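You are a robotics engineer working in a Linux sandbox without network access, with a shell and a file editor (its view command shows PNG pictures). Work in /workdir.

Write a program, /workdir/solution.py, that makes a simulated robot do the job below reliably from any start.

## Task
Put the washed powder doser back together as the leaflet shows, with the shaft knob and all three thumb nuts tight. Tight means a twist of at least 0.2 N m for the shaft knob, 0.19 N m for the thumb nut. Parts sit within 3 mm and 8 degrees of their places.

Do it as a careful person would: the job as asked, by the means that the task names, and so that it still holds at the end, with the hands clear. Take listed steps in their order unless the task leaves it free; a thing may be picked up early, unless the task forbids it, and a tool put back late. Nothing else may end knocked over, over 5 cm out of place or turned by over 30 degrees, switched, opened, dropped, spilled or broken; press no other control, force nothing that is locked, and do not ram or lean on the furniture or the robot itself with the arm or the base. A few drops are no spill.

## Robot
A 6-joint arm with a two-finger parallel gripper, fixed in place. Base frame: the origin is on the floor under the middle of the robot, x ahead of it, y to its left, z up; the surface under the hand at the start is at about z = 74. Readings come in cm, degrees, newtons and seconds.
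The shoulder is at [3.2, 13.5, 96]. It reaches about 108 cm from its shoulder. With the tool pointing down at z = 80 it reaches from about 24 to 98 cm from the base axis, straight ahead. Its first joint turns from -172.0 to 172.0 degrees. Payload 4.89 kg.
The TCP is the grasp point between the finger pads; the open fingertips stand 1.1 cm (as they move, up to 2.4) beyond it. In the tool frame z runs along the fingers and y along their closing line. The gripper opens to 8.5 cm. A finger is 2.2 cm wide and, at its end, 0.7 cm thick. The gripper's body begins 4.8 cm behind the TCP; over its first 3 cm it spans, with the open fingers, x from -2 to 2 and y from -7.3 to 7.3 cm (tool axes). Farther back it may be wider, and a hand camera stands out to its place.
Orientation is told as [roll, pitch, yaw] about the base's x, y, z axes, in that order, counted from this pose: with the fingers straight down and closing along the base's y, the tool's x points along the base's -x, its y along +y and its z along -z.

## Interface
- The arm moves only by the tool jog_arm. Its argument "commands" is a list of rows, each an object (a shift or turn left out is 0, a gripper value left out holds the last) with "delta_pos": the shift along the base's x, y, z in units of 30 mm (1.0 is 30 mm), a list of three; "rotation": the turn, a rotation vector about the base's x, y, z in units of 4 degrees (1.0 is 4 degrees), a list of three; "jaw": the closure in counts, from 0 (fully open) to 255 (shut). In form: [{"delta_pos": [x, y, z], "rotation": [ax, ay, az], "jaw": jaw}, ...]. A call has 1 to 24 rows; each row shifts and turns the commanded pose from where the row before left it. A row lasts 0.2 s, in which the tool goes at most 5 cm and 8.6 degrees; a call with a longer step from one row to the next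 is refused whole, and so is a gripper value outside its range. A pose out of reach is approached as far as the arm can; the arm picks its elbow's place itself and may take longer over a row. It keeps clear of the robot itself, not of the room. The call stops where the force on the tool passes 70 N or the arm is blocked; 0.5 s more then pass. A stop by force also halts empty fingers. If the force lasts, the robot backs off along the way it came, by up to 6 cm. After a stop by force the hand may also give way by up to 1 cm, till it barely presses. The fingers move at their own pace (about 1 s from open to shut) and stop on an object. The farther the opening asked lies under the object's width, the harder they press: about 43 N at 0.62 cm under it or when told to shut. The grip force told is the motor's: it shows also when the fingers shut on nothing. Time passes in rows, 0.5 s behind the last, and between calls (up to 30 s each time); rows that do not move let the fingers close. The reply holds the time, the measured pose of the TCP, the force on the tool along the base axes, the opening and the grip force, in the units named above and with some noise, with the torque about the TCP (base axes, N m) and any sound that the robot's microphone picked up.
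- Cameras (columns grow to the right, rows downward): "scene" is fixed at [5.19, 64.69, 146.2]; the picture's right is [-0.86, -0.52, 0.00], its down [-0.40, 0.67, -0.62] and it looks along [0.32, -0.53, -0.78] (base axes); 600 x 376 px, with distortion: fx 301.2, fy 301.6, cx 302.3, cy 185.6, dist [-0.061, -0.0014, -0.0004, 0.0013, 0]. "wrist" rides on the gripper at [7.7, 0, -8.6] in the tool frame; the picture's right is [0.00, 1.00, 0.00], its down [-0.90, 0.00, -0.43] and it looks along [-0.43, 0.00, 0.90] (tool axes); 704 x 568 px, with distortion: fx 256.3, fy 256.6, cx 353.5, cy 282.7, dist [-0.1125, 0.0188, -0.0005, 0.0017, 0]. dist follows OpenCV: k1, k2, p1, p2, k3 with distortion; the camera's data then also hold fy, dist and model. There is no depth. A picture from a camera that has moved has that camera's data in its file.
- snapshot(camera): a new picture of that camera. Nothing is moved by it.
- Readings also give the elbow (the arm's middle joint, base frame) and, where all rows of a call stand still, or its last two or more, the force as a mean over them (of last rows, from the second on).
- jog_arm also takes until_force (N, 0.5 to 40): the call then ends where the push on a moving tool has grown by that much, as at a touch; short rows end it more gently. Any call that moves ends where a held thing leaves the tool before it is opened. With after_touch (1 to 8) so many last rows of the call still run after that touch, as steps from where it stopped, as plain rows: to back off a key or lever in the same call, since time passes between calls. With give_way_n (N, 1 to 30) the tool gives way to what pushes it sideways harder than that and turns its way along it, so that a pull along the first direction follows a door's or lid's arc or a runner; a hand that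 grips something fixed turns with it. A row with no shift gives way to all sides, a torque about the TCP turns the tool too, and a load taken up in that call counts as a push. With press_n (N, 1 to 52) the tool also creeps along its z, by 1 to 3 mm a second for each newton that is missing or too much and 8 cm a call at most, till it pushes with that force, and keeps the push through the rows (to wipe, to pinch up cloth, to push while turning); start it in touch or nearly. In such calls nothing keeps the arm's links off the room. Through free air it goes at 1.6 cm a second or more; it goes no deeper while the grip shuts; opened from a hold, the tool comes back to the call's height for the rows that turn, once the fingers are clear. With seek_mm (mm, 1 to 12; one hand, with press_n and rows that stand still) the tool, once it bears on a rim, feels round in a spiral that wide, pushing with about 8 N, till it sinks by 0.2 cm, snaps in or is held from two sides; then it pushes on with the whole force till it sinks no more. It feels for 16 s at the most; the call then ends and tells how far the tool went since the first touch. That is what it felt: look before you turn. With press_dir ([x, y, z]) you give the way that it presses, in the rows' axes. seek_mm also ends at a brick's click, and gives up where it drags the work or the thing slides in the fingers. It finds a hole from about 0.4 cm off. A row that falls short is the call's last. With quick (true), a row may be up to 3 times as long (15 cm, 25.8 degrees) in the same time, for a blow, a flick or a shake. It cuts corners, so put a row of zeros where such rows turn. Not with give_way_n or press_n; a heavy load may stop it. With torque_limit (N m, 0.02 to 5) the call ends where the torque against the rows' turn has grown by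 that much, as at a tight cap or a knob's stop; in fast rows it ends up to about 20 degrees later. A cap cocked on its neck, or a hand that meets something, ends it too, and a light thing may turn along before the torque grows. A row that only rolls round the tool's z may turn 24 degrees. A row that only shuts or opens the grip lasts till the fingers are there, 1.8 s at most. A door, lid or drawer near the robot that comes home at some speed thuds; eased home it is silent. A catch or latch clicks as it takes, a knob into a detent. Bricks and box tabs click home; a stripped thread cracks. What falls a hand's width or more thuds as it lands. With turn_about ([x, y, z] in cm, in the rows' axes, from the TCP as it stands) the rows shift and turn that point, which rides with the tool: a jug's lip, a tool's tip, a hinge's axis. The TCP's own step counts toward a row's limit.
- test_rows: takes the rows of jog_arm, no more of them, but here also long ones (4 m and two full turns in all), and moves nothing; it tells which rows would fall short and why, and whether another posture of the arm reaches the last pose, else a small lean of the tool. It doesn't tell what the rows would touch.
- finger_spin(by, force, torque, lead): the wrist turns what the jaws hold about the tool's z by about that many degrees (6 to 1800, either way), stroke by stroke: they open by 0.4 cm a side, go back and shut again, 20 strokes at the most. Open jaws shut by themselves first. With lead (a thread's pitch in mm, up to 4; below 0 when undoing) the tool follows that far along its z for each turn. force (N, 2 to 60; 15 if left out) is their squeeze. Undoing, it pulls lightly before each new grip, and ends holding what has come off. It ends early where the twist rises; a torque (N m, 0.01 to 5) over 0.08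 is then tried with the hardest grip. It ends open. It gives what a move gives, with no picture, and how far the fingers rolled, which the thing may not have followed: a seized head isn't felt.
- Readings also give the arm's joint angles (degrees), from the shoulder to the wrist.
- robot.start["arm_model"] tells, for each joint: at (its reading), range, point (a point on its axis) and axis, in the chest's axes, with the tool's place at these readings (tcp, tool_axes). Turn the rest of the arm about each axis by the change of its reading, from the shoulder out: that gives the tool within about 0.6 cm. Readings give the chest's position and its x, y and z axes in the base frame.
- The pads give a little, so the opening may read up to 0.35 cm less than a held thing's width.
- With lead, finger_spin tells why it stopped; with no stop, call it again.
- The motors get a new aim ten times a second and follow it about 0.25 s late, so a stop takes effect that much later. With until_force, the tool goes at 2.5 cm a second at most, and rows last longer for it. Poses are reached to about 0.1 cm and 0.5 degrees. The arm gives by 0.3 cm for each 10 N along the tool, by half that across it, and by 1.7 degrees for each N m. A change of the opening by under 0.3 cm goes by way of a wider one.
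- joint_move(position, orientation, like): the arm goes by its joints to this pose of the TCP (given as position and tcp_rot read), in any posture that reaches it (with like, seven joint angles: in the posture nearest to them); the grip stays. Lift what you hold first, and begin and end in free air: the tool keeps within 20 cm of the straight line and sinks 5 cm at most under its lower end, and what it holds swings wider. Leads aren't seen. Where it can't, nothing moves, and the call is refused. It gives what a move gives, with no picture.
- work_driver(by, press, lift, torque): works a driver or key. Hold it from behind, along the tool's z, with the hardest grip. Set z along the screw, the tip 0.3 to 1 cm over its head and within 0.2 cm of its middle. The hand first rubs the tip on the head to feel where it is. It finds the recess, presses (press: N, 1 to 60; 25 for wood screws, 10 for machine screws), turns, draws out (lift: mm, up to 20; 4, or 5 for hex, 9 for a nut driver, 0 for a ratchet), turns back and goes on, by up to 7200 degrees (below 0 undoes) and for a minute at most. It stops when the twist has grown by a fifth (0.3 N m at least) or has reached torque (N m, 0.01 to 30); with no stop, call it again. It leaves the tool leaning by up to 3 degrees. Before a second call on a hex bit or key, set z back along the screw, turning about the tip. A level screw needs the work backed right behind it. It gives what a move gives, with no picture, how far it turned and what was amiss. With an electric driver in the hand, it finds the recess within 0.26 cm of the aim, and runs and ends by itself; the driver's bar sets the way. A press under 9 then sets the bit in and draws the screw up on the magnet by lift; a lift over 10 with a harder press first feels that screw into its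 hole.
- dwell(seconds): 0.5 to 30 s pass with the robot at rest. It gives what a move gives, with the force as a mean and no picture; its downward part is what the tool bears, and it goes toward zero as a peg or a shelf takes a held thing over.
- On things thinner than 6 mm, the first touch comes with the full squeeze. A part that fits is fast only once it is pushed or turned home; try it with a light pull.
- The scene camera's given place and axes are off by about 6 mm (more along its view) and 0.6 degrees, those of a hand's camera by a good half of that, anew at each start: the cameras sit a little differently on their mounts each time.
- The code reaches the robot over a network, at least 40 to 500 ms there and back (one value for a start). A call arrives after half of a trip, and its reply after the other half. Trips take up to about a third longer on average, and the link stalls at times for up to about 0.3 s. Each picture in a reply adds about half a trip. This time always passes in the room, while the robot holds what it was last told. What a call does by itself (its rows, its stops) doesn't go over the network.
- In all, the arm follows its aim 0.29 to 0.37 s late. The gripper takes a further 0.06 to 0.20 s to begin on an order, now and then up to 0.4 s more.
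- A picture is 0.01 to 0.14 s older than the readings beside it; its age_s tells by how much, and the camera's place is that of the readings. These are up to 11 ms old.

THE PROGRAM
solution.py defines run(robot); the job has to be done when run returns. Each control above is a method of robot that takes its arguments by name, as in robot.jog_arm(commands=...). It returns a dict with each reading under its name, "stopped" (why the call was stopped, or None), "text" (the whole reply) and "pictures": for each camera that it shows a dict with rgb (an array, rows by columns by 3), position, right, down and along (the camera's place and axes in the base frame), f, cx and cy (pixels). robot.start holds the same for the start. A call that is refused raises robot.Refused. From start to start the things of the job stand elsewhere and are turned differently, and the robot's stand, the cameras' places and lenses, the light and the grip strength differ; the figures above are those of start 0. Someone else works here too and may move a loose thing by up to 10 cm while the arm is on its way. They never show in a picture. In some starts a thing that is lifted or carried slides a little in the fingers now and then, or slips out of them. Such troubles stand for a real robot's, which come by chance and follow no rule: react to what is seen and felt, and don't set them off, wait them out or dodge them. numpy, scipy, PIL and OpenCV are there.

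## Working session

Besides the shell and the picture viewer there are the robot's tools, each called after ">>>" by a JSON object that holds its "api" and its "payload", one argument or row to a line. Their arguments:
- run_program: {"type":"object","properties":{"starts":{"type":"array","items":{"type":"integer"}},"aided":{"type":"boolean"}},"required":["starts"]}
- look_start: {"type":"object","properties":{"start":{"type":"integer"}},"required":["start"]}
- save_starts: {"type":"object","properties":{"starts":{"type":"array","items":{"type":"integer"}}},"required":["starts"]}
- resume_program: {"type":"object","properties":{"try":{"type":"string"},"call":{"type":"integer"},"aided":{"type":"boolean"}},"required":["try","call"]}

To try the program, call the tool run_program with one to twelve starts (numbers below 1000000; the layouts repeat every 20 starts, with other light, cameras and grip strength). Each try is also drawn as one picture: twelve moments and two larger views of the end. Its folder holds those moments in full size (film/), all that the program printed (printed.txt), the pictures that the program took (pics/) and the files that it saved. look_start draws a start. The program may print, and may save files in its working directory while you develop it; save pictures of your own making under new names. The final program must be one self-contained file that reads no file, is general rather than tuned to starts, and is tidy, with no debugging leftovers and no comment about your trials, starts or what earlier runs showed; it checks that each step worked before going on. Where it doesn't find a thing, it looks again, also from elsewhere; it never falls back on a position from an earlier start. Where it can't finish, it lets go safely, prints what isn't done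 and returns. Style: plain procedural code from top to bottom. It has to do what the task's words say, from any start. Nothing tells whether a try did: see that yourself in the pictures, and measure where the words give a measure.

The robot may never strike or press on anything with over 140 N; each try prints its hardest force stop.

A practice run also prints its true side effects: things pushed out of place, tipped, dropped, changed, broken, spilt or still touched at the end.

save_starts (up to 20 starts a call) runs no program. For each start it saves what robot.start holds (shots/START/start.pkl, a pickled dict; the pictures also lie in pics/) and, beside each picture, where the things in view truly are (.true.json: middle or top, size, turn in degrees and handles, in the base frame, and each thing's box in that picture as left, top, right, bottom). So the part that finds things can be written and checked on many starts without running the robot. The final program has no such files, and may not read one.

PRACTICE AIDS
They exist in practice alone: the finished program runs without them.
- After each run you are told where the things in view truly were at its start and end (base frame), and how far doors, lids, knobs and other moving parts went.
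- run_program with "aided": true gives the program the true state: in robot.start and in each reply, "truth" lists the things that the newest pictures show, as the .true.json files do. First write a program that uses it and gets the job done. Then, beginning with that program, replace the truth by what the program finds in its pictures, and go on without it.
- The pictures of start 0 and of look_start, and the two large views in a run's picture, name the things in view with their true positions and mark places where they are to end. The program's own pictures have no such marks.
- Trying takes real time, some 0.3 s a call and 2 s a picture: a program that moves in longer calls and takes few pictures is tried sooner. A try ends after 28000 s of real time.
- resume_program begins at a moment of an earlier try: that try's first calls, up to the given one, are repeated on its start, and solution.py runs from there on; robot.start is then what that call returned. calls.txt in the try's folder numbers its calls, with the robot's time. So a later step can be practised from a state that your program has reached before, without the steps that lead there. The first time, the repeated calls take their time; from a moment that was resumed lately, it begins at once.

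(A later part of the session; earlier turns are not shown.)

>>> {"api": "run_program", "payload": {
  "starts": [2000,2001,2002,2003,2004,2005,2006,2007,2008,2009,2010,2011],
  "aided": false
}}

```text
start 2000: the program ran to its end; ended at 1256 s after 541 calls; force stops 0; side effects: none; picture: runs/031_start2000/film.png
truly, at the start (base frame, cm): white dosing disc middle [39.5, 47.3, 75.3], turned -94.0 degrees; blue dosing disc middle [36.7, 1.8, 75.1], turned 87.0 degrees; dosing sleeve middle [27.4, 56.7, 76.3], turned 74.0 degrees; dosing sleeve middle [42.5, 60.5, 76.3], turned 53.0 degrees; dosing sleeve middle [61.1, 54.0, 76.3], turned -167.0 degrees; dosing sleeve middle [53.8, 53.6, 76.3], turned -54.0 degrees; dosing sleeve middle [56.2, 41.1, 76.3], turned 133.0 degrees; dosing sleeve middle [60.7, 60.0, 76.3], turned -114.0 degrees; spacer ring middle [50.6, 73.4, 74.6], turned 169.0 degrees; powder wiper middle [51.7, 7.2, 75.6], turned 11.0 degrees; hopper bridge middle [39.6, 26.0, 74.5], turned -98.0 degrees; steel hopper middle [64.3, 10.4, 79.6], turned -153.0 degrees; lump screen middle [43.9, -18.2, 75.5], turned -1.0 degrees; hopper lid middle [30.4, -14.2, 75.5], turned 2.0 degrees; shaft knob middle [33.6, 72.8, 75.1], turned 75.0 degrees; thumb nut middle [48.3, 59.3, 74.8], turned 4.0 degrees
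truly, at the end (base frame, cm): white dosing disc middle [54.0, 25.0, 79.9], turned -151.0 degrees; blue dosing disc middle [54.0, 25.0, 83.5], turned 149.0 degrees; dosing sleeve middle [56.3, 20.8, 80.9], turned -1.0 degrees; dosing sleeve middle [51.5, 20.9, 80.9], turned 98.0 degrees; dosing sleeve middle [51.7, 29.2, 80.9], turned 132.0 degrees; dosing sleeve middle [56.5, 29.1, 80.9], turned -10.0 degrees; dosing sleeve middle [49.2, 25.1, 80.9], turned -146.0 degrees; powder wiper middle [50.1, 32.0, 84.5], turned -89.0 degrees; hopper bridge middle [58.8, 25.0, 85.7], turned 90.0 degrees; steel hopper middle [58.8, 25.0, 89.0], turned -138.0 degrees; hopper lid middle [58.8, 24.9, 95.5], turned 77.0 degrees; shaft knob middle [54.0, 25.0, 85.7], turned -169.0 degrees; thumb nut middle [58.8, 35.0, 87.0], turned 116.0 degrees; thumb nut middle [50.0, 35.0, 86.5], turned -30.0 degrees; thumb nut middle [58.8, 15.0, 87.0], turned -58.0 degrees; leaflet middle [76.9, 46.8, 87.3], turned -95.0 degrees
ring: the move ended early (stopped in row 15: the held thing left the tool; the commanded pose is now the measured one)
The doser is assembled.

start 2001: the program ran to its end; ended at 1051 s after 529 calls; force stops 0; side effects: none; picture: runs/031_start2001/film.png
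truly, at the start (base frame, cm): white dosing disc middle [61.9, -1.3, 75.3], turned -132.0 degrees; blue dosing disc middle [28.7, -36.7, 75.1], turned -128.0 degrees; dosing sleeve middle [68.0, -41.5, 76.3], turned -143.0 degrees; dosing sleeve middle [44.1, -23.0, 76.3], turned 143.0 degrees; dosing sleeve middle [49.6, -18.5, 76.3], turned 28.0 degrees; dosing sleeve middle [74.9, -10.2, 76.3], turned -116.0 degrees; dosing sleeve middle [68.1, -16.5, 76.3], turned 159.0 degrees; dosing sleeve middle [67.7, 13.8, 76.3], turned -173.0 degrees; spacer ring middle [74.0, -19.5, 74.6], turned -82.0 degrees; powder wiper middle [59.8, -50.0, 75.1], turned -178.0 degrees; hopper bridge middle [41.6, -13.6, 74.5], turned 44.0 degrees; steel hopper middle [33.6, -54.5, 80.2], turned -135.0 degrees; lump screen middle [25.1, -67.8, 75.5], turned 149.0 degrees; hopper lid middle [10.6, -49.0, 75.5], turned -159.0 degrees; shaft knob middle [87.6, -10.4, 75.1], turned 140.0 degrees; thumb nut middle [78.3, 10.6, 74.8], turned -157.0 degrees
truly, at the end (base frame, cm): white dosing disc middle [59.4, -31.1, 79.9], turned -135.0 degrees; blue dosing disc middle [59.4, -31.1, 83.5], turned -75.0 degrees; dosing sleeve middle [60.7, -26.5, 80.9], turned 114.0 degrees; dosing sleeve middle [64.0, -29.9, 80.9], turned 105.0 degrees; dosing sleeve middle [54.8, -32.4, 80.9], turned 138.0 degrees; dosing sleeve middle [56.0, -27.8, 80.9], turned -178.0 degrees; dosing sleeve middle [58.2, -35.8, 80.9], turned 134.0 degrees; powder wiper middle [61.5, -23.4, 84.5], turned -135.0 degrees; hopper bridge middle [62.7, -34.5, 85.7], turned -135.0 degrees; steel hopper middle [62.7, -34.5, 89.0], turned -105.0 degrees; hopper lid middle [62.8, -34.5, 95.5], turned -99.0 degrees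; shaft knob middle [59.4, -31.1, 85.7], turned -110.0 degrees; thumb nut middle [55.7, -41.6, 87.0], turned -74.0 degrees; thumb nut middle [69.9, -27.5, 87.0], turned 152.0 degrees; thumb nut middle [63.6, -21.2, 86.5], turned 103.0 degrees; leaflet middle [92.5, -31.6, 87.3], turned -136.0 degrees
sleeve: it isn't where it was
The doser is assembled.

start 2002: the program ran to its end; ended at 1322 s after 577 calls; force stops 0; side effects: none; picture: runs/031_start2002/film.png
truly, at the start (base frame, cm): white dosing disc middle [75.4, -0.8, 75.3], turned -142.0 degrees; blue dosing disc middle [42.9, -33.1, 75.1], turned -139.0 degrees; dosing sleeve middle [100.6, -13.9, 76.3], turned 123.0 degrees; dosing sleeve middle [93.8, -19.7, 76.3], turned 164.0 degrees; dosing sleeve middle [91.7, 8.7, 76.3], turned 71.0 degrees; dosing sleeve middle [86.1, 15.9, 76.3], turned 92.0 degrees; dosing sleeve middle [90.8, -12.9, 76.3], turned -132.0 degrees; dosing sleeve middle [84.9, 6.5, 76.3], turned 15.0 degrees; spacer ring middle [93.2, 20.8, 74.6], turned 87.0 degrees; powder wiper middle [51.5, -23.3, 75.1], turned 163.0 degrees; hopper bridge middle [64.1, -24.2, 74.5], turned -143.0 degrees; steel hopper middle [66.1, -57.3, 79.6], turned -114.0 degrees; lump screen middle [40.1, -65.2, 75.5], turned -129.0 degrees; hopper lid middle [31.0, -45.7, 75.5], turned -40.0 degrees; shaft knob middle [105.6, -1.3, 75.1], turned -47.0 degrees; thumb nut middle [81.5, -19.4, 74.8], turned 65.0 degrees
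truly, at the end (base frame, cm): white dosing disc middle [73.6, -31.1, 79.9], turned 166.0 degrees; blue dosing disc middle [73.5, -31.1, 83.5], turned -135.0 degrees; dosing sleeve middle [74.8, -26.5, 80.9], turned 62.0 degrees; dosing sleeve middle [68.9, -32.4, 80.9], turned -49.0 degrees; dosing sleeve middle [72.4, -35.8, 80.9], turned 33.0 degrees; dosing sleeve middle [78.2, -29.8, 80.9], turned -87.0 degrees; dosing sleeve middle [70.1, -27.8, 80.9], turned -15.0 degrees; powder wiper middle [75.6, -23.4, 84.5], turned -135.0 degrees; hopper bridge middle [77.0, -34.5, 85.7], turned -135.0 degrees; steel hopper middle [77.0, -34.5, 89.0], turned -98.0 degrees; hopper lid middle [77.0, -34.5, 95.5], turned 5.0 degrees; shaft knob middle [73.5, -31.1, 85.7], turned 68.0 degrees; thumb nut middle [77.8, -21.2, 86.5], turned 163.0 degrees; thumb nut middle [69.9, -41.6, 87.0], turned 61.0 degrees; thumb nut middle [84.0, -27.4, 87.0], turned -92.0 degrees; wiper rest middle [54.4, -41.7, 74.8], turned -135.0 degrees
The doser is assembled.

start 2003: the program ran to its end; ended at 1757 s after 836 calls; force stops 0; side effects: none; picture: runs/031_start2003/film.png
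truly, at the start (base frame, cm): white dosing disc middle [69.2, -3.2, 75.3], turned 46.0 degrees; blue dosing disc middle [31.6, -28.0, 75.1], turned -137.0 degrees; dosing sleeve middle [44.5, -10.2, 76.3], turned 112.0 degrees; dosing sleeve middle [77.1, -20.3, 76.3], turned -177.0 degrees; dosing sleeve middle [83.1, -7.8, 76.3], turned -85.0 degrees; dosing sleeve middle [55.4, 3.0, 76.3], turned 110.0 degrees; dosing sleeve middle [74.2, 10.9, 76.3], turned 76.0 degrees; dosing sleeve middle [85.2, 0.9, 76.3], turned 106.0 degrees; spacer ring middle [79.0, 15.8, 74.6], turned -175.0 degrees; powder wiper middle [44.3, -38.3, 75.7], turned -118.0 degrees; hopper bridge middle [53.2, -18.5, 74.5], turned -118.0 degrees; steel hopper middle [55.6, -44.6, 79.6], turned 72.0 degrees; lump screen middle [27.7, -53.9, 75.5], turned -147.0 degrees; hopper lid middle [18.0, -40.7, 75.5], turned -123.0 degrees; shaft knob middle [94.5, 10.1, 75.1], turned -92.0 degrees; thumb nut middle [89.4, -15.3, 74.8], turned 74.0 degrees
truly, at the end (base frame, cm): white dosing disc middle [62.9, -27.6, 79.9], turned 44.0 degrees; blue dosing disc middle [62.9, -27.6, 83.5], turned -75.0 degrees; dosing sleeve middle [67.5, -26.4, 80.9], turned -173.0 degrees; dosing sleeve middle [64.2, -22.9, 80.9], turned -149.0 degrees; dosing sleeve middle [59.5, -24.1, 80.9], turned 95.0 degrees; dosing sleeve middle [58.3, -28.8, 80.9], turned -45.0 degrees; dosing sleeve middle [61.6, -32.2, 80.9], turned -113.0 degrees; powder wiper middle [65.0, -19.8, 84.5], turned -135.0 degrees; hopper bridge middle [66.3, -31.0, 85.7], turned 45.0 degrees; steel hopper middle [66.2, -31.0, 89.0], turned 88.0 degrees; hopper lid middle [66.2, -31.0, 95.5], turned -78.0 degrees; shaft knob middle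 [62.9, -27.6, 85.7], turned 13.0 degrees; thumb nut middle [67.2, -17.7, 86.5], turned -138.0 degrees; thumb nut middle [59.2, -38.1, 87.0], turned 66.0 degrees; thumb nut middle [73.4, -23.9, 87.0], turned 5.0 degrees; leaflet middle [97.6, -26.4, 87.3], turned -134.0 degrees
sleeve: the move ended early (stopped in row 16: the held thing left the tool; the commanded pose is now the measured one)
sleeve: the move ended early (stopped in row 14: the held thing left the tool; the commanded pose is now the measured one)
sleeve: the move ended early (out of reach)
sleeve: the move ended early (stopped in row 1: the held thing left the tool; the commanded pose is now the measured one)
sleeve: the move ended early (stopped in row 12: the held thing left the tool; the commanded pose is now the measured one)
sleeve: the move ended early (stopped in row 11: the held thing left the tool; the commanded pose is now the measured one)
blue disc: it slipped out of the fingers
The doser is assembled.

start 2004: the program ran to its end; ended at 2087 s after 927 calls; force stops 1, the hardest at 70 N; side effects: none; picture: runs/031_start2004/film.png
truly, at the start (base frame, cm): white dosing disc middle [35.7, 39.1, 75.3], turned -68.0 degrees; blue dosing disc middle [35.4, -3.8, 75.1], turned 8.0 degrees; dosing sleeve middle [65.3, 53.1, 76.3], turned -155.0 degrees; dosing sleeve middle [65.0, 36.8, 76.3], turned -173.0 degrees; dosing sleeve middle [44.9, 54.3, 76.3], turned 68.0 degrees; dosing sleeve middle [64.7, 23.1, 76.3], turned 32.0 degrees; dosing sleeve middle [63.0, 46.8, 76.3], turned -168.0 degrees; dosing sleeve middle [54.1, 62.5, 76.3], turned -157.0 degrees; spacer ring middle [50.6, 42.3, 74.6], turned -14.0 degrees; powder wiper middle [31.5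, -19.5, 75.1], turned -75.0 degrees; hopper bridge middle [36.1, 14.6, 74.5], turned 0.0 degrees; steel hopper middle [78.1, 1.0, 79.6], turned -81.0 degrees; lump screen middle [61.6, -35.8, 75.5], turned 0.0 degrees; hopper lid middle [33.6, -33.0, 75.5], turned -42.0 degrees; shaft knob middle [47.6, 60.0, 75.1], turned 170.0 degrees; thumb nut middle [34.2, 24.6, 74.8], turned -159.0 degrees
truly, at the end (base frame, cm): white dosing disc middle [54.0, 15.0, 79.9], turned -89.0 degrees; blue dosing disc middle [54.0, 15.0, 83.5], turned 30.0 degrees; dosing sleeve middle [56.5, 10.9, 80.9], turned 109.0 degrees; dosing sleeve middle [56.3, 19.2, 80.9], turned -113.0 degrees; dosing sleeve middle [49.2, 14.9, 80.9], turned 38.0 degrees; dosing sleeve middle [51.5, 19.1, 80.9], turned 124.0 degrees; dosing sleeve middle [51.7, 10.8, 80.9], turned 85.0 degrees; powder wiper middle [50.0, 22.0, 84.5], turned -90.0 degrees; hopper bridge middle [58.8, 15.0, 85.7], turned 90.0 degrees; steel hopper middle [58.9, 15.0, 89.0], turned -67.0 degrees; hopper lid middle [58.8, 15.0, 95.5], turned -14.0 degrees; shaft knob middle [54.0, 15.0, 85.7], turned -20.0 degrees; thumb nut middle [58.8, 5.0, 87.0], turned -47.0 degrees; thumb nut middle [50.0, 25.0, 86.5], turned 26.0 degrees; thumb nut middle [58.8, 25.0, 87.0], turned 107.0 degrees; leaflet middle [80.3, 34.0, 87.3], turned -92.0 degrees
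sleeve: it isn't where it was
sleeve: the move ended early (stopped in row 17: the held thing left the tool; the commanded pose is now the measured one)
sleeve: the fingers met something on their way down
knob: the move ended early (stopped in row 21: the held thing left the tool; the commanded pose is now the measured one)
wiper: the move ended early (stopped in row 7: the held thing left the tool; the commanded pose is now the measured one)
wiper: the move ended early (stopped in row 24: the arm was blocked; the commanded pose is now the measured one)
wiper: the move ended early (stopped in row 12: the arm was blocked; the commanded pose is now the measured one)
wiper: the move ended early (stopped in row 24: the arm was blocked (hand on something outside); the commanded pose is now the measured one)
wiper: the move ended early (stopped in row 12: the force on the tool passed its limit at 70 N (the readings are from after the stop); the commanded pose is now the measured one)
wiper: the move ended early (stopped in row 5: the arm was blocked; the commanded pose is now the measured one)
wiper: the fingers met something on their way down
screen: it slipped out of the fingers
lid: the move ended early (stopped in row 1: the held thing left the tool; the commanded pose is now the measured one)
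The doser is assembled.

start 2005: the program ran to its end; ended at 1041 s after 541 calls; force stops 0; side effects: none; picture: runs/031_start2005/film.png
truly, at the start (base frame, cm): white dosing disc middle [71.9, 4.9, 75.3], turned -122.0 degrees; blue dosing disc middle [35.2, -26.5, 75.1], turned -136.0 degrees; dosing sleeve middle [87.3, -13.8, 76.3], turned -12.0 degrees; dosing sleeve middle [56.8, -0.8, 76.3], turned 166.0 degrees; dosing sleeve middle [93.1, -9.4, 76.3], turned 145.0 degrees; dosing sleeve middle [42.4, -10.5, 76.3], turned -41.0 degrees; dosing sleeve middle [80.7, -10.0, 76.3], turned -148.0 degrees; dosing sleeve middle [82.0, -19.1, 76.3], turned 162.0 degrees; spacer ring middle [91.7, 28.7, 74.6], turned -10.0 degrees; powder wiper middle [55.0, -56.8, 75.1], turned 109.0 degrees; hopper bridge middle [57.3, -12.2, 74.5], turned -139.0 degrees; steel hopper middle [60.0, -39.2, 79.6], turned 61.0 degrees; lump screen middle [31.8, -44.9, 75.5], turned -150.0 degrees; hopper lid middle [19.8, -35.4, 75.5], turned -95.0 degrees; shaft knob middle [89.8, 20.6, 75.1], turned -11.0 degrees; thumb nut middle [50.1, -10.7, 74.8], turned 159.0 degrees
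truly, at the end (base frame, cm): white dosing disc middle [66.4, -24.1, 79.9], turned -135.0 degrees; blue dosing disc middle [66.4, -24.1, 83.5], turned -135.0 degrees; dosing sleeve middle [67.7, -19.4, 80.9], turned -72.0 degrees; dosing sleeve middle [63.0, -20.6, 80.9], turned 151.0 degrees; dosing sleeve middle [65.1, -28.7, 80.9], turned 104.0 degrees; dosing sleeve middle [61.8, -25.3, 80.9], turned 17.0 degrees; dosing sleeve middle [71.1, -22.8, 80.9], turned -104.0 degrees; powder wiper middle [68.5, -16.3, 84.5], turned -136.0 degrees; hopper bridge middle [69.9, -27.4, 85.7], turned 45.0 degrees; steel hopper middle [69.9, -27.4, 89.0], turned 80.0 degrees; hopper lid middle [69.8, -27.4, 95.5], turned -35.0 degrees; shaft knob middle [66.5, -24.1, 85.7], turned 68.0 degrees; thumb nut middle [70.7, -14.2, 86.5], turned -79.0 degrees; thumb nut middle [62.8, -34.5, 87.0], turned 76.0 degrees; thumb nut middle [76.9, -20.4, 87.0], turned -20.0 degrees; leaflet middle [100.3, -23.6, 87.3], turned -132.0 degrees
The doser is assembled.

start 2006: the program ran to its end; ended at 1013 s after 534 calls; force stops 0; side effects: none; picture: runs/031_start2006/film.png
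truly, at the start (base frame, cm): white dosing disc middle [57.3, -1.6, 75.3], turned -128.0 degrees; blue dosing disc middle [27.6, -29.8, 75.1], turned -145.0 degrees; dosing sleeve middle [71.6, 17.5, 76.3], turned -10.0 degrees; dosing sleeve middle [71.8, -4.0, 76.3], turned -53.0 degrees; dosing sleeve middle [83.0, 13.9, 76.3], turned -111.0 degrees; dosing sleeve middle [75.2, -15.8, 76.3], turned 8.0 degrees; dosing sleeve middle [85.7, -11.4, 76.3], turned -134.0 degrees; dosing sleeve middle [81.8, -5.6, 76.3], turned 24.0 degrees; spacer ring middle [73.4, 8.2, 74.6], turned -88.0 degrees; powder wiper middle [12.3, -52.0, 75.1], turned 103.0 degrees; hopper bridge middle [44.7, -14.2, 74.5], turned -25.0 degrees; steel hopper middle [55.6, -45.0, 79.6], turned -39.0 degrees; lump screen middle [25.9, -62.3, 75.5], turned 101.0 degrees; hopper lid middle [15.9, -39.5, 75.5], turned 47.0 degrees; shaft knob middle [65.5, -15.4, 75.1], turned -179.0 degrees; thumb nut middle [44.2, 1.7, 74.8], turned 14.0 degrees
truly, at the end (base frame, cm): white dosing disc middle [55.9, -27.6, 79.9], turned -135.0 degrees; blue dosing disc middle [55.9, -27.6, 83.5], turned -136.0 degrees; dosing sleeve middle [51.2, -28.8, 80.9], turned -130.0 degrees; dosing sleeve middle [60.5, -26.4, 80.9], turned -159.0 degrees; dosing sleeve middle [54.6, -32.3, 80.9], turned -170.0 degrees; dosing sleeve middle [57.1, -23.0, 80.9], turned -179.0 degrees; dosing sleeve middle [52.5, -24.2, 80.9], turned 9.0 degrees; powder wiper middle [57.9, -19.8, 84.5], turned -136.0 degrees; hopper bridge middle [59.2, -31.0, 85.7], turned -135.0 degrees; steel hopper middle [59.2, -31.0, 89.0], turned -24.0 degrees; hopper lid middle [59.2, -31.0, 95.5], turned 92.0 degrees; shaft knob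 middle [55.9, -27.6, 85.7], turned 65.0 degrees; thumb nut middle [60.1, -17.7, 86.5], turned 101.0 degrees; thumb nut middle [52.2, -38.1, 87.0], turned -95.0 degrees; thumb nut middle [66.3, -23.9, 87.0], turned -44.0 degrees; leaflet middle [90.7, -29.1, 87.3], turned -135.0 degrees
The doser is assembled.

start 2007: the program ran to its end; ended at 1164 s after 543 calls; force stops 0; side effects: none; picture: runs/031_start2007/film.png
truly, at the start (base frame, cm): white dosing disc middle [58.8, -7.4, 75.3], turned -145.0 degrees; blue dosing disc middle [18.4, -36.0, 75.1], turned -144.0 degrees; dosing sleeve middle [62.3, -20.9, 76.3], turned 139.0 degrees; dosing sleeve middle [71.8, 17.3, 76.3], turned 144.0 degrees; dosing sleeve middle [79.1, -3.8, 76.3], turned -156.0 degrees; dosing sleeve middle [68.9, -16.4, 76.3], turned 156.0 degrees; dosing sleeve middle [70.5, -25.1, 76.3], turned 99.0 degrees; dosing sleeve middle [56.9, 7.9, 76.3], turned 67.0 degrees; spacer ring middle [73.5, -0.2, 74.6], turned 156.0 degrees; powder wiper middle [45.5, -49.5, 75.1], turned 52.0 degrees; hopper bridge middle [43.6, -23.6, 74.5], turned -141.0 degrees; steel hopper middle [38.4, -62.4, 79.6], turned 131.0 degrees; lump screen middle [13.1, -54.6, 75.5], turned 116.0 degrees; hopper lid middle [25.9, -20.4, 75.5], turned -159.0 degrees; shaft knob middle [83.8, 2.5, 75.1], turned -97.0 degrees; thumb nut middle [43.9, -8.9, 74.8], turned 45.0 degrees
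truly, at the end (base frame, cm): white dosing disc middle [52.3, -31.1, 79.9], turned 166.0 degrees; blue dosing disc middle [52.3, -31.1, 83.5], turned -135.0 degrees; dosing sleeve middle [51.2, -35.8, 80.9], turned 84.0 degrees; dosing sleeve middle [48.9, -27.8, 80.9], turned -170.0 degrees; dosing sleeve middle [53.5, -26.5, 80.9], turned 130.0 degrees; dosing sleeve middle [57.0, -29.9, 80.9], turned 160.0 degrees; dosing sleeve middle [47.7, -32.5, 80.9], turned -52.0 degrees; powder wiper middle [54.4, -23.4, 84.5], turned -134.0 degrees; hopper bridge middle [55.7, -34.5, 85.7], turned -135.0 degrees; steel hopper middle [55.7, -34.5, 89.0], turned 159.0 degrees; hopper lid middle [55.8, -34.5, 95.5], turned -129.0 degrees; shaft knob middle [52.3, -31.1, 85.7], turned -108.0 degrees; thumb nut middle [56.6, -21.2, 86.5], turned 164.0 degrees; thumb nut middle [48.6, -41.6, 87.0], turned -28.0 degrees; thumb nut middle [62.8, -27.4, 87.0], turned 97.0 degrees; leaflet middle [85.0, -34.1, 87.3], turned -130.0 degrees
The doser is assembled.

start 2008: the program ran to its end; ended at 1315 s after 618 calls; force stops 0; side effects: none; picture: runs/031_start2008/film.png
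truly, at the start (base frame, cm): white dosing disc middle [49.6, -7.1, 75.3], turned 142.0 degrees; blue dosing disc middle [22.5, -34.3, 75.1], turned -139.0 degrees; dosing sleeve middle [61.0, -19.1, 76.3], turned 108.0 degrees; dosing sleeve middle [67.9, -29.6, 76.3], turned 104.0 degrees; dosing sleeve middle [67.3, 0.1, 76.3], turned 111.0 degrees; dosing sleeve middle [74.3, -2.6, 76.3], turned -126.0 degrees; dosing sleeve middle [63.7, 7.9, 76.3], turned 25.0 degrees; dosing sleeve middle [66.4, -14.6, 76.3], turned -163.0 degrees; spacer ring middle [75.3, -19.8, 74.6], turned -6.0 degrees; powder wiper middle [33.6, -45.0, 75.4], turned -62.0 degrees; hopper bridge middle [35.0, -24.0, 74.5], turned -20.0 degrees; steel hopper middle [46.8, -61.9, 79.6], turned -50.0 degrees; lump screen middle [5.6, -56.3, 75.5], turned 49.0 degrees; hopper lid middle [8.9, -43.2, 75.5], turned -56.0 degrees; shaft knob middle [67.8, 18.8, 75.1], turned 172.0 degrees; thumb nut middle [68.8, 10.7, 74.8], turned -142.0 degrees
truly, at the end (base frame, cm): white dosing disc middle [48.8, -34.7, 79.9], turned 104.0 degrees; blue dosing disc middle [48.8, -34.6, 83.5], turned -135.0 degrees; dosing sleeve middle [53.4, -33.5, 80.9], turned 18.0 degrees; dosing sleeve middle [45.4, -31.2, 80.9], turned 109.0 degrees; dosing sleeve middle [44.1, -35.8, 80.9], turned 128.0 degrees; dosing sleeve middle [47.5, -39.2, 80.9], turned -112.0 degrees; dosing sleeve middle [50.1, -30.0, 80.9], turned 165.0 degrees; powder wiper middle [50.9, -26.9, 84.5], turned -135.0 degrees; hopper bridge middle [52.2, -38.0, 85.7], turned -135.0 degrees; steel hopper middle [52.2, -38.0, 89.0], turned -35.0 degrees; hopper lid middle [52.2, -38.1, 95.5], turned 5.0 degrees; shaft knob middle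 [48.8, -34.7, 85.7], turned -161.0 degrees; thumb nut middle [45.1, -45.1, 87.0], turned -76.0 degrees; thumb nut middle [53.0, -24.8, 86.5], turned 42.0 degrees; thumb nut middle [59.2, -31.0, 87.0], turned 18.0 degrees; wiper rest middle [32.5, -42.2, 74.8], turned -125.0 degrees
The doser is assembled.

start 2009: the program ran to its end; ended at 1205 s after 612 calls; force stops 0; side effects: none; picture: runs/031_start2009/film.png
truly, at the start (base frame, cm): white dosing disc middle [50.9, -4.9, 75.3], turned -135.0 degrees; blue dosing disc middle [23.4, -30.3, 75.1], turned 77.0 degrees; dosing sleeve middle [28.5, -16.3, 76.3], turned -35.0 degrees; dosing sleeve middle [61.0, -26.2, 76.3], turned 111.0 degrees; dosing sleeve middle [58.8, -16.2, 76.3], turned 49.0 degrees; dosing sleeve middle [78.9, -9.9, 76.3], turned 138.0 degrees; dosing sleeve middle [49.6, -19.6, 76.3], turned -147.0 degrees; dosing sleeve middle [66.6, -15.9, 76.3], turned -69.0 degrees; spacer ring middle [76.1, 7.5, 74.6], turned -37.0 degrees; powder wiper middle [30.5, -46.6, 75.7], turned -100.0 degrees; hopper bridge middle [39.1, -18.9, 74.5], turned -45.0 degrees; steel hopper middle [38.2, -54.7, 79.6], turned 147.0 degrees; lump screen middle [13.9, -66.0, 75.5], turned -39.0 degrees; hopper lid middle [13.3, -45.2, 75.5], turned -127.0 degrees; shaft knob middle [60.6, 3.4, 75.1], turned 82.0 degrees; thumb nut middle [69.2, -20.8, 74.8], turned -27.0 degrees
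truly, at the end (base frame, cm): white dosing disc middle [48.8, -34.7, 79.9], turned -134.0 degrees; blue dosing disc middle [48.8, -34.7, 83.5], turned 165.0 degrees; dosing sleeve middle [44.1, -35.9, 80.9], turned -83.0 degrees; dosing sleeve middle [50.0, -30.0, 80.9], turned 3.0 degrees; dosing sleeve middle [47.6, -39.3, 80.9], turned 94.0 degrees; dosing sleeve middle [53.4, -33.4, 80.9], turned 153.0 degrees; dosing sleeve middle [45.3, -31.3, 80.9], turned -54.0 degrees; powder wiper middle [50.9, -26.9, 84.5], turned -135.0 degrees; hopper bridge middle [52.2, -38.0, 85.7], turned -135.0 degrees; steel hopper middle [52.2, -38.0, 89.0], turned 162.0 degrees; hopper lid middle [52.1, -38.0, 95.5], turned -66.0 degrees; shaft knob middle [48.8, -34.6, 85.7], turned 173.0 degrees; thumb nut middle [59.3, -31.0, 87.0], turned -178.0 degrees; thumb nut middle [45.1, -45.1, 87.0], turned -143.0 degrees; thumb nut middle [53.0, -24.7, 86.5], turned 101.0 degrees; wiper rest middle [29.8, -45.8, 74.8], turned -150.0 degrees
sleeve: it isn't where it was
blue disc: the move ended early (stopped in row 10: the held thing left the tool; the commanded pose is now the measured one)
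blue disc: it slipped out of the fingers
wiper: it slipped out of the fingers
nut: the move ended early (stopped in row 20: the held thing left the tool; the commanded pose is now the measured one)
The doser is assembled.

start 2010: the program ran to its end; ended at 1445 s after 727 calls; force stops 0; side effects: none; picture: runs/031_start2010/film.png
truly, at the start (base frame, cm): white dosing disc middle [58.5, 7.6, 75.3], turned 50.0 degrees; blue dosing disc middle [27.4, -26.0, 75.1], turned 142.0 degrees; dosing sleeve middle [72.5, 18.6, 76.3], turned -114.0 degrees; dosing sleeve middle [91.9, 2.0, 76.3], turned 105.0 degrees; dosing sleeve middle [87.6, 15.1, 76.3], turned -44.0 degrees; dosing sleeve middle [68.5, -33.8, 76.3], turned 170.0 degrees; dosing sleeve middle [74.0, 8.5, 76.3], turned 20.0 degrees; dosing sleeve middle [86.3, 6.5, 76.3], turned 77.0 degrees; spacer ring middle [82.3, -7.3, 74.6], turned 111.0 degrees; powder wiper middle [41.2, -8.8, 75.1], turned -127.0 degrees; hopper bridge middle [49.7, -16.0, 74.5], turned -123.0 degrees; steel hopper middle [54.1, -49.3, 79.6], turned -4.0 degrees; lump screen middle [23.5, -45.3, 75.5], turned -112.0 degrees; hopper lid middle [15.0, -35.8, 75.5], turned -135.0 degrees; shaft knob middle [78.9, 15.4, 75.1], turned 113.0 degrees; thumb nut middle [78.6, 23.4, 74.8], turned -23.0 degrees
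truly, at the end (base frame, cm): white dosing disc middle [59.4, -24.1, 79.9], turned 44.0 degrees; blue dosing disc middle [59.4, -24.1, 83.5], turned -135.0 degrees; dosing sleeve middle [54.7, -25.3, 80.9], turned -83.0 degrees; dosing sleeve middle [56.0, -20.7, 80.9], turned 84.0 degrees; dosing sleeve middle [58.0, -28.7, 80.9], turned -104.0 degrees; dosing sleeve middle [64.0, -22.9, 80.9], turned 60.0 degrees; dosing sleeve middle [60.7, -19.4, 80.9], turned 15.0 degrees; powder wiper middle [61.5, -16.3, 84.5], turned -135.0 degrees; hopper bridge middle [62.8, -27.4, 85.7], turned 45.0 degrees; steel hopper middle [62.8, -27.5, 89.0], turned 12.0 degrees; hopper lid middle [62.8, -27.5, 95.5], turned -90.0 degrees; shaft knob middle [59.4, -24.1, 85.7], turned -170.0 degrees; thumb nut middle [55.7, -34.5, 87.0], turned 62.0 degrees; thumb nut middle [69.9, -20.4, 87.0], turned -69.0 degrees; thumb nut middle [63.6, -14.2, 86.5], turned -137.0 degrees; wiper rest middle [40.3, -34.7, 74.8], turned -135.0 degrees
sleeve: the move ended early (stopped in row 9: the held thing left the tool; the commanded pose is now the measured one)
sleeve: the move ended early (stopped in row 20: the held thing left the tool; the commanded pose is now the measured one)
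blue disc: it slipped out of the fingers
nut: the move ended early (stopped in row 9: the held thing left the tool; the commanded pose is now the measured one)
The doser is assembled.

start 2011: the program ran to its end; ended at 1006 s after 500 calls; force stops 0; side effects: none; picture: runs/031_start2011/film.png
truly, at the start (base frame, cm): white dosing disc middle [53.8, -2.9, 75.3], turned -132.0 degrees; blue dosing disc middle [21.3, -33.7, 75.1], turned -126.0 degrees; dosing sleeve middle [68.6, -9.5, 76.3], turned 170.0 degrees; dosing sleeve middle [41.5, 0.2, 76.3], turned -136.0 degrees; dosing sleeve middle [72.1, 13.3, 76.3], turned -93.0 degrees; dosing sleeve middle [75.5, -2.8, 76.3], turned 121.0 degrees; dosing sleeve middle [61.5, -15.6, 76.3], turned 156.0 degrees; dosing sleeve middle [73.4, -16.3, 76.3], turned 91.0 degrees; spacer ring middle [59.2, 7.7, 74.6], turned 108.0 degrees; powder wiper middle [35.6, -42.2, 75.6], turned 128.0 degrees; hopper bridge middle [32.0, -11.2, 74.5], turned 47.0 degrees; steel hopper middle [43.0, -52.2, 79.6], turned -19.0 degrees; lump screen middle [40.1, -24.1, 75.5], turned 84.0 degrees; hopper lid middle [9.8, -54.4, 75.5], turned -108.0 degrees; shaft knob middle [85.9, -3.7, 75.1], turned 28.0 degrees; thumb nut middle [66.1, 19.6, 74.8], turned -151.0 degrees
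truly, at the end (base frame, cm): white dosing disc middle [52.4, -31.1, 79.9], turned -135.0 degrees; blue dosing disc middle [52.3, -31.1, 83.5], turned -75.0 degrees; dosing sleeve middle [53.6, -26.5, 80.9], turned 125.0 degrees; dosing sleeve middle [49.0, -27.8, 80.9], turned -150.0 degrees; dosing sleeve middle [51.1, -35.7, 80.9], turned -152.0 degrees; dosing sleeve middle [47.7, -32.4, 80.9], turned 16.0 degrees; dosing sleeve middle [56.9, -29.9, 80.9], turned 152.0 degrees; powder wiper middle [54.4, -23.4, 84.5], turned -135.0 degrees; hopper bridge middle [55.8, -34.5, 85.7], turned 45.0 degrees; steel hopper middle [55.7, -34.5, 89.0], turned -5.0 degrees; hopper lid middle [55.7, -34.5, 95.5], turned -48.0 degrees; shaft knob middle [52.3, -31.1, 85.7], turned 116.0 degrees; thumb nut middle [48.6, -41.6, 87.0], turned -58.0 degrees; thumb nut middle [62.8, -27.4, 87.0], turned 132.0 degrees; thumb nut middle [56.6, -21.2, 86.5], turned -137.0 degrees; wiper rest middle [35.5, -40.8, 74.8], turned -137.0 degrees
The doser is assembled.
```

View /workdir/runs/031_start2004/film.png

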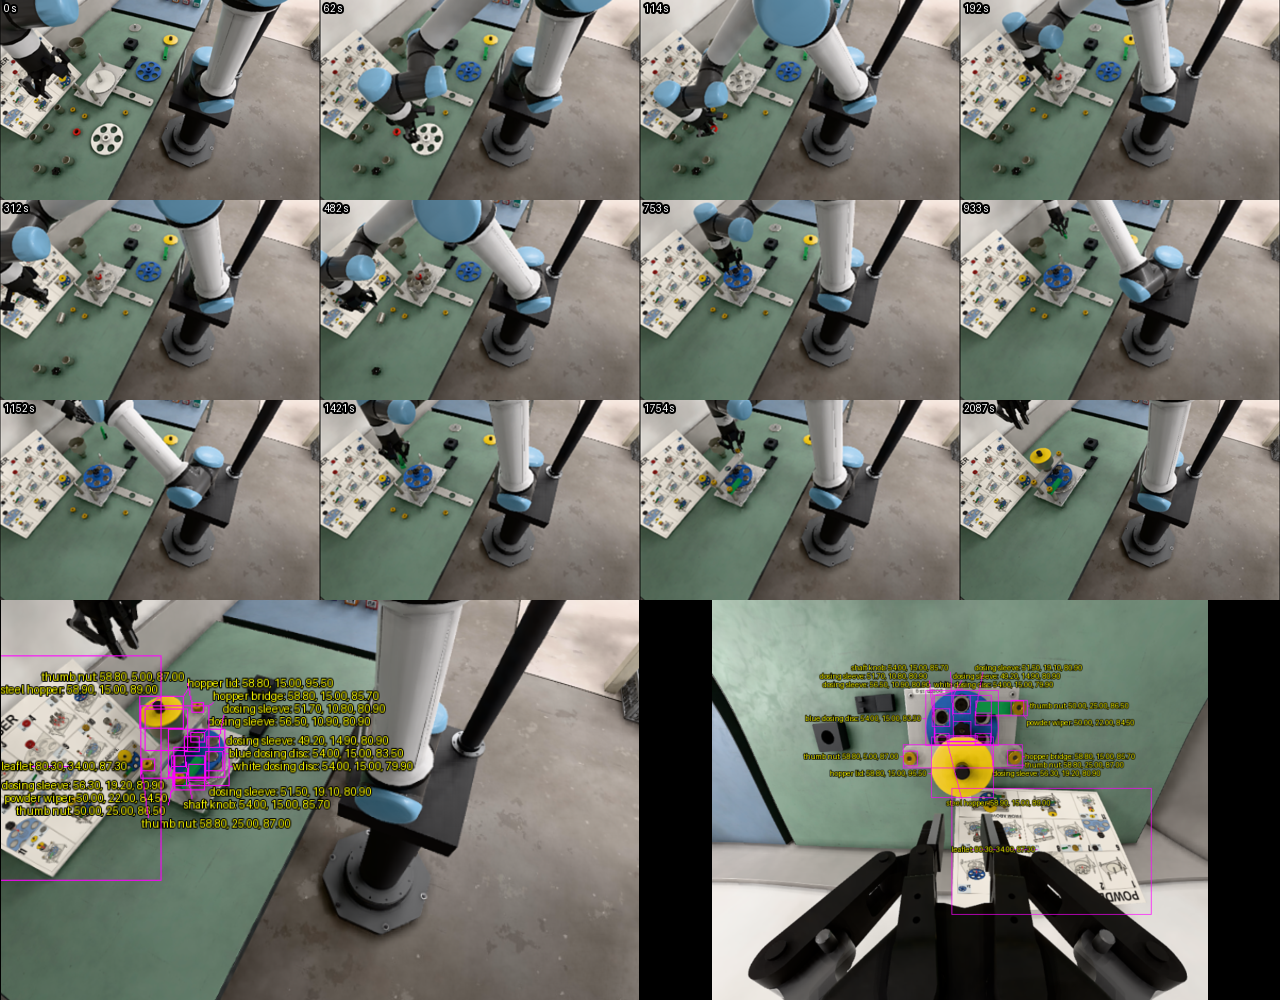

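```bash
cd /workdir; cp solution.py old/final_b.py; cp -r src old/src_9; ls runs/031_start2004 | head -20; ls runs/031_start2004/pics | wc -l; grep -n -i "block\|limit\|left the tool" runs/031_start2004/calls.txt | cut -c1-260; head -5 runs/031_start2004/calls.txt | cut -c1-300
```

```text
calls.txt
film
film.png
pics
printed.txt
solution.py
490
1 1.9 s jog_arm
2 4.4 s jog_arm
3 4.6 s snapshot
4 8.8 s jog_arm
5 9.1 s snapshot
```

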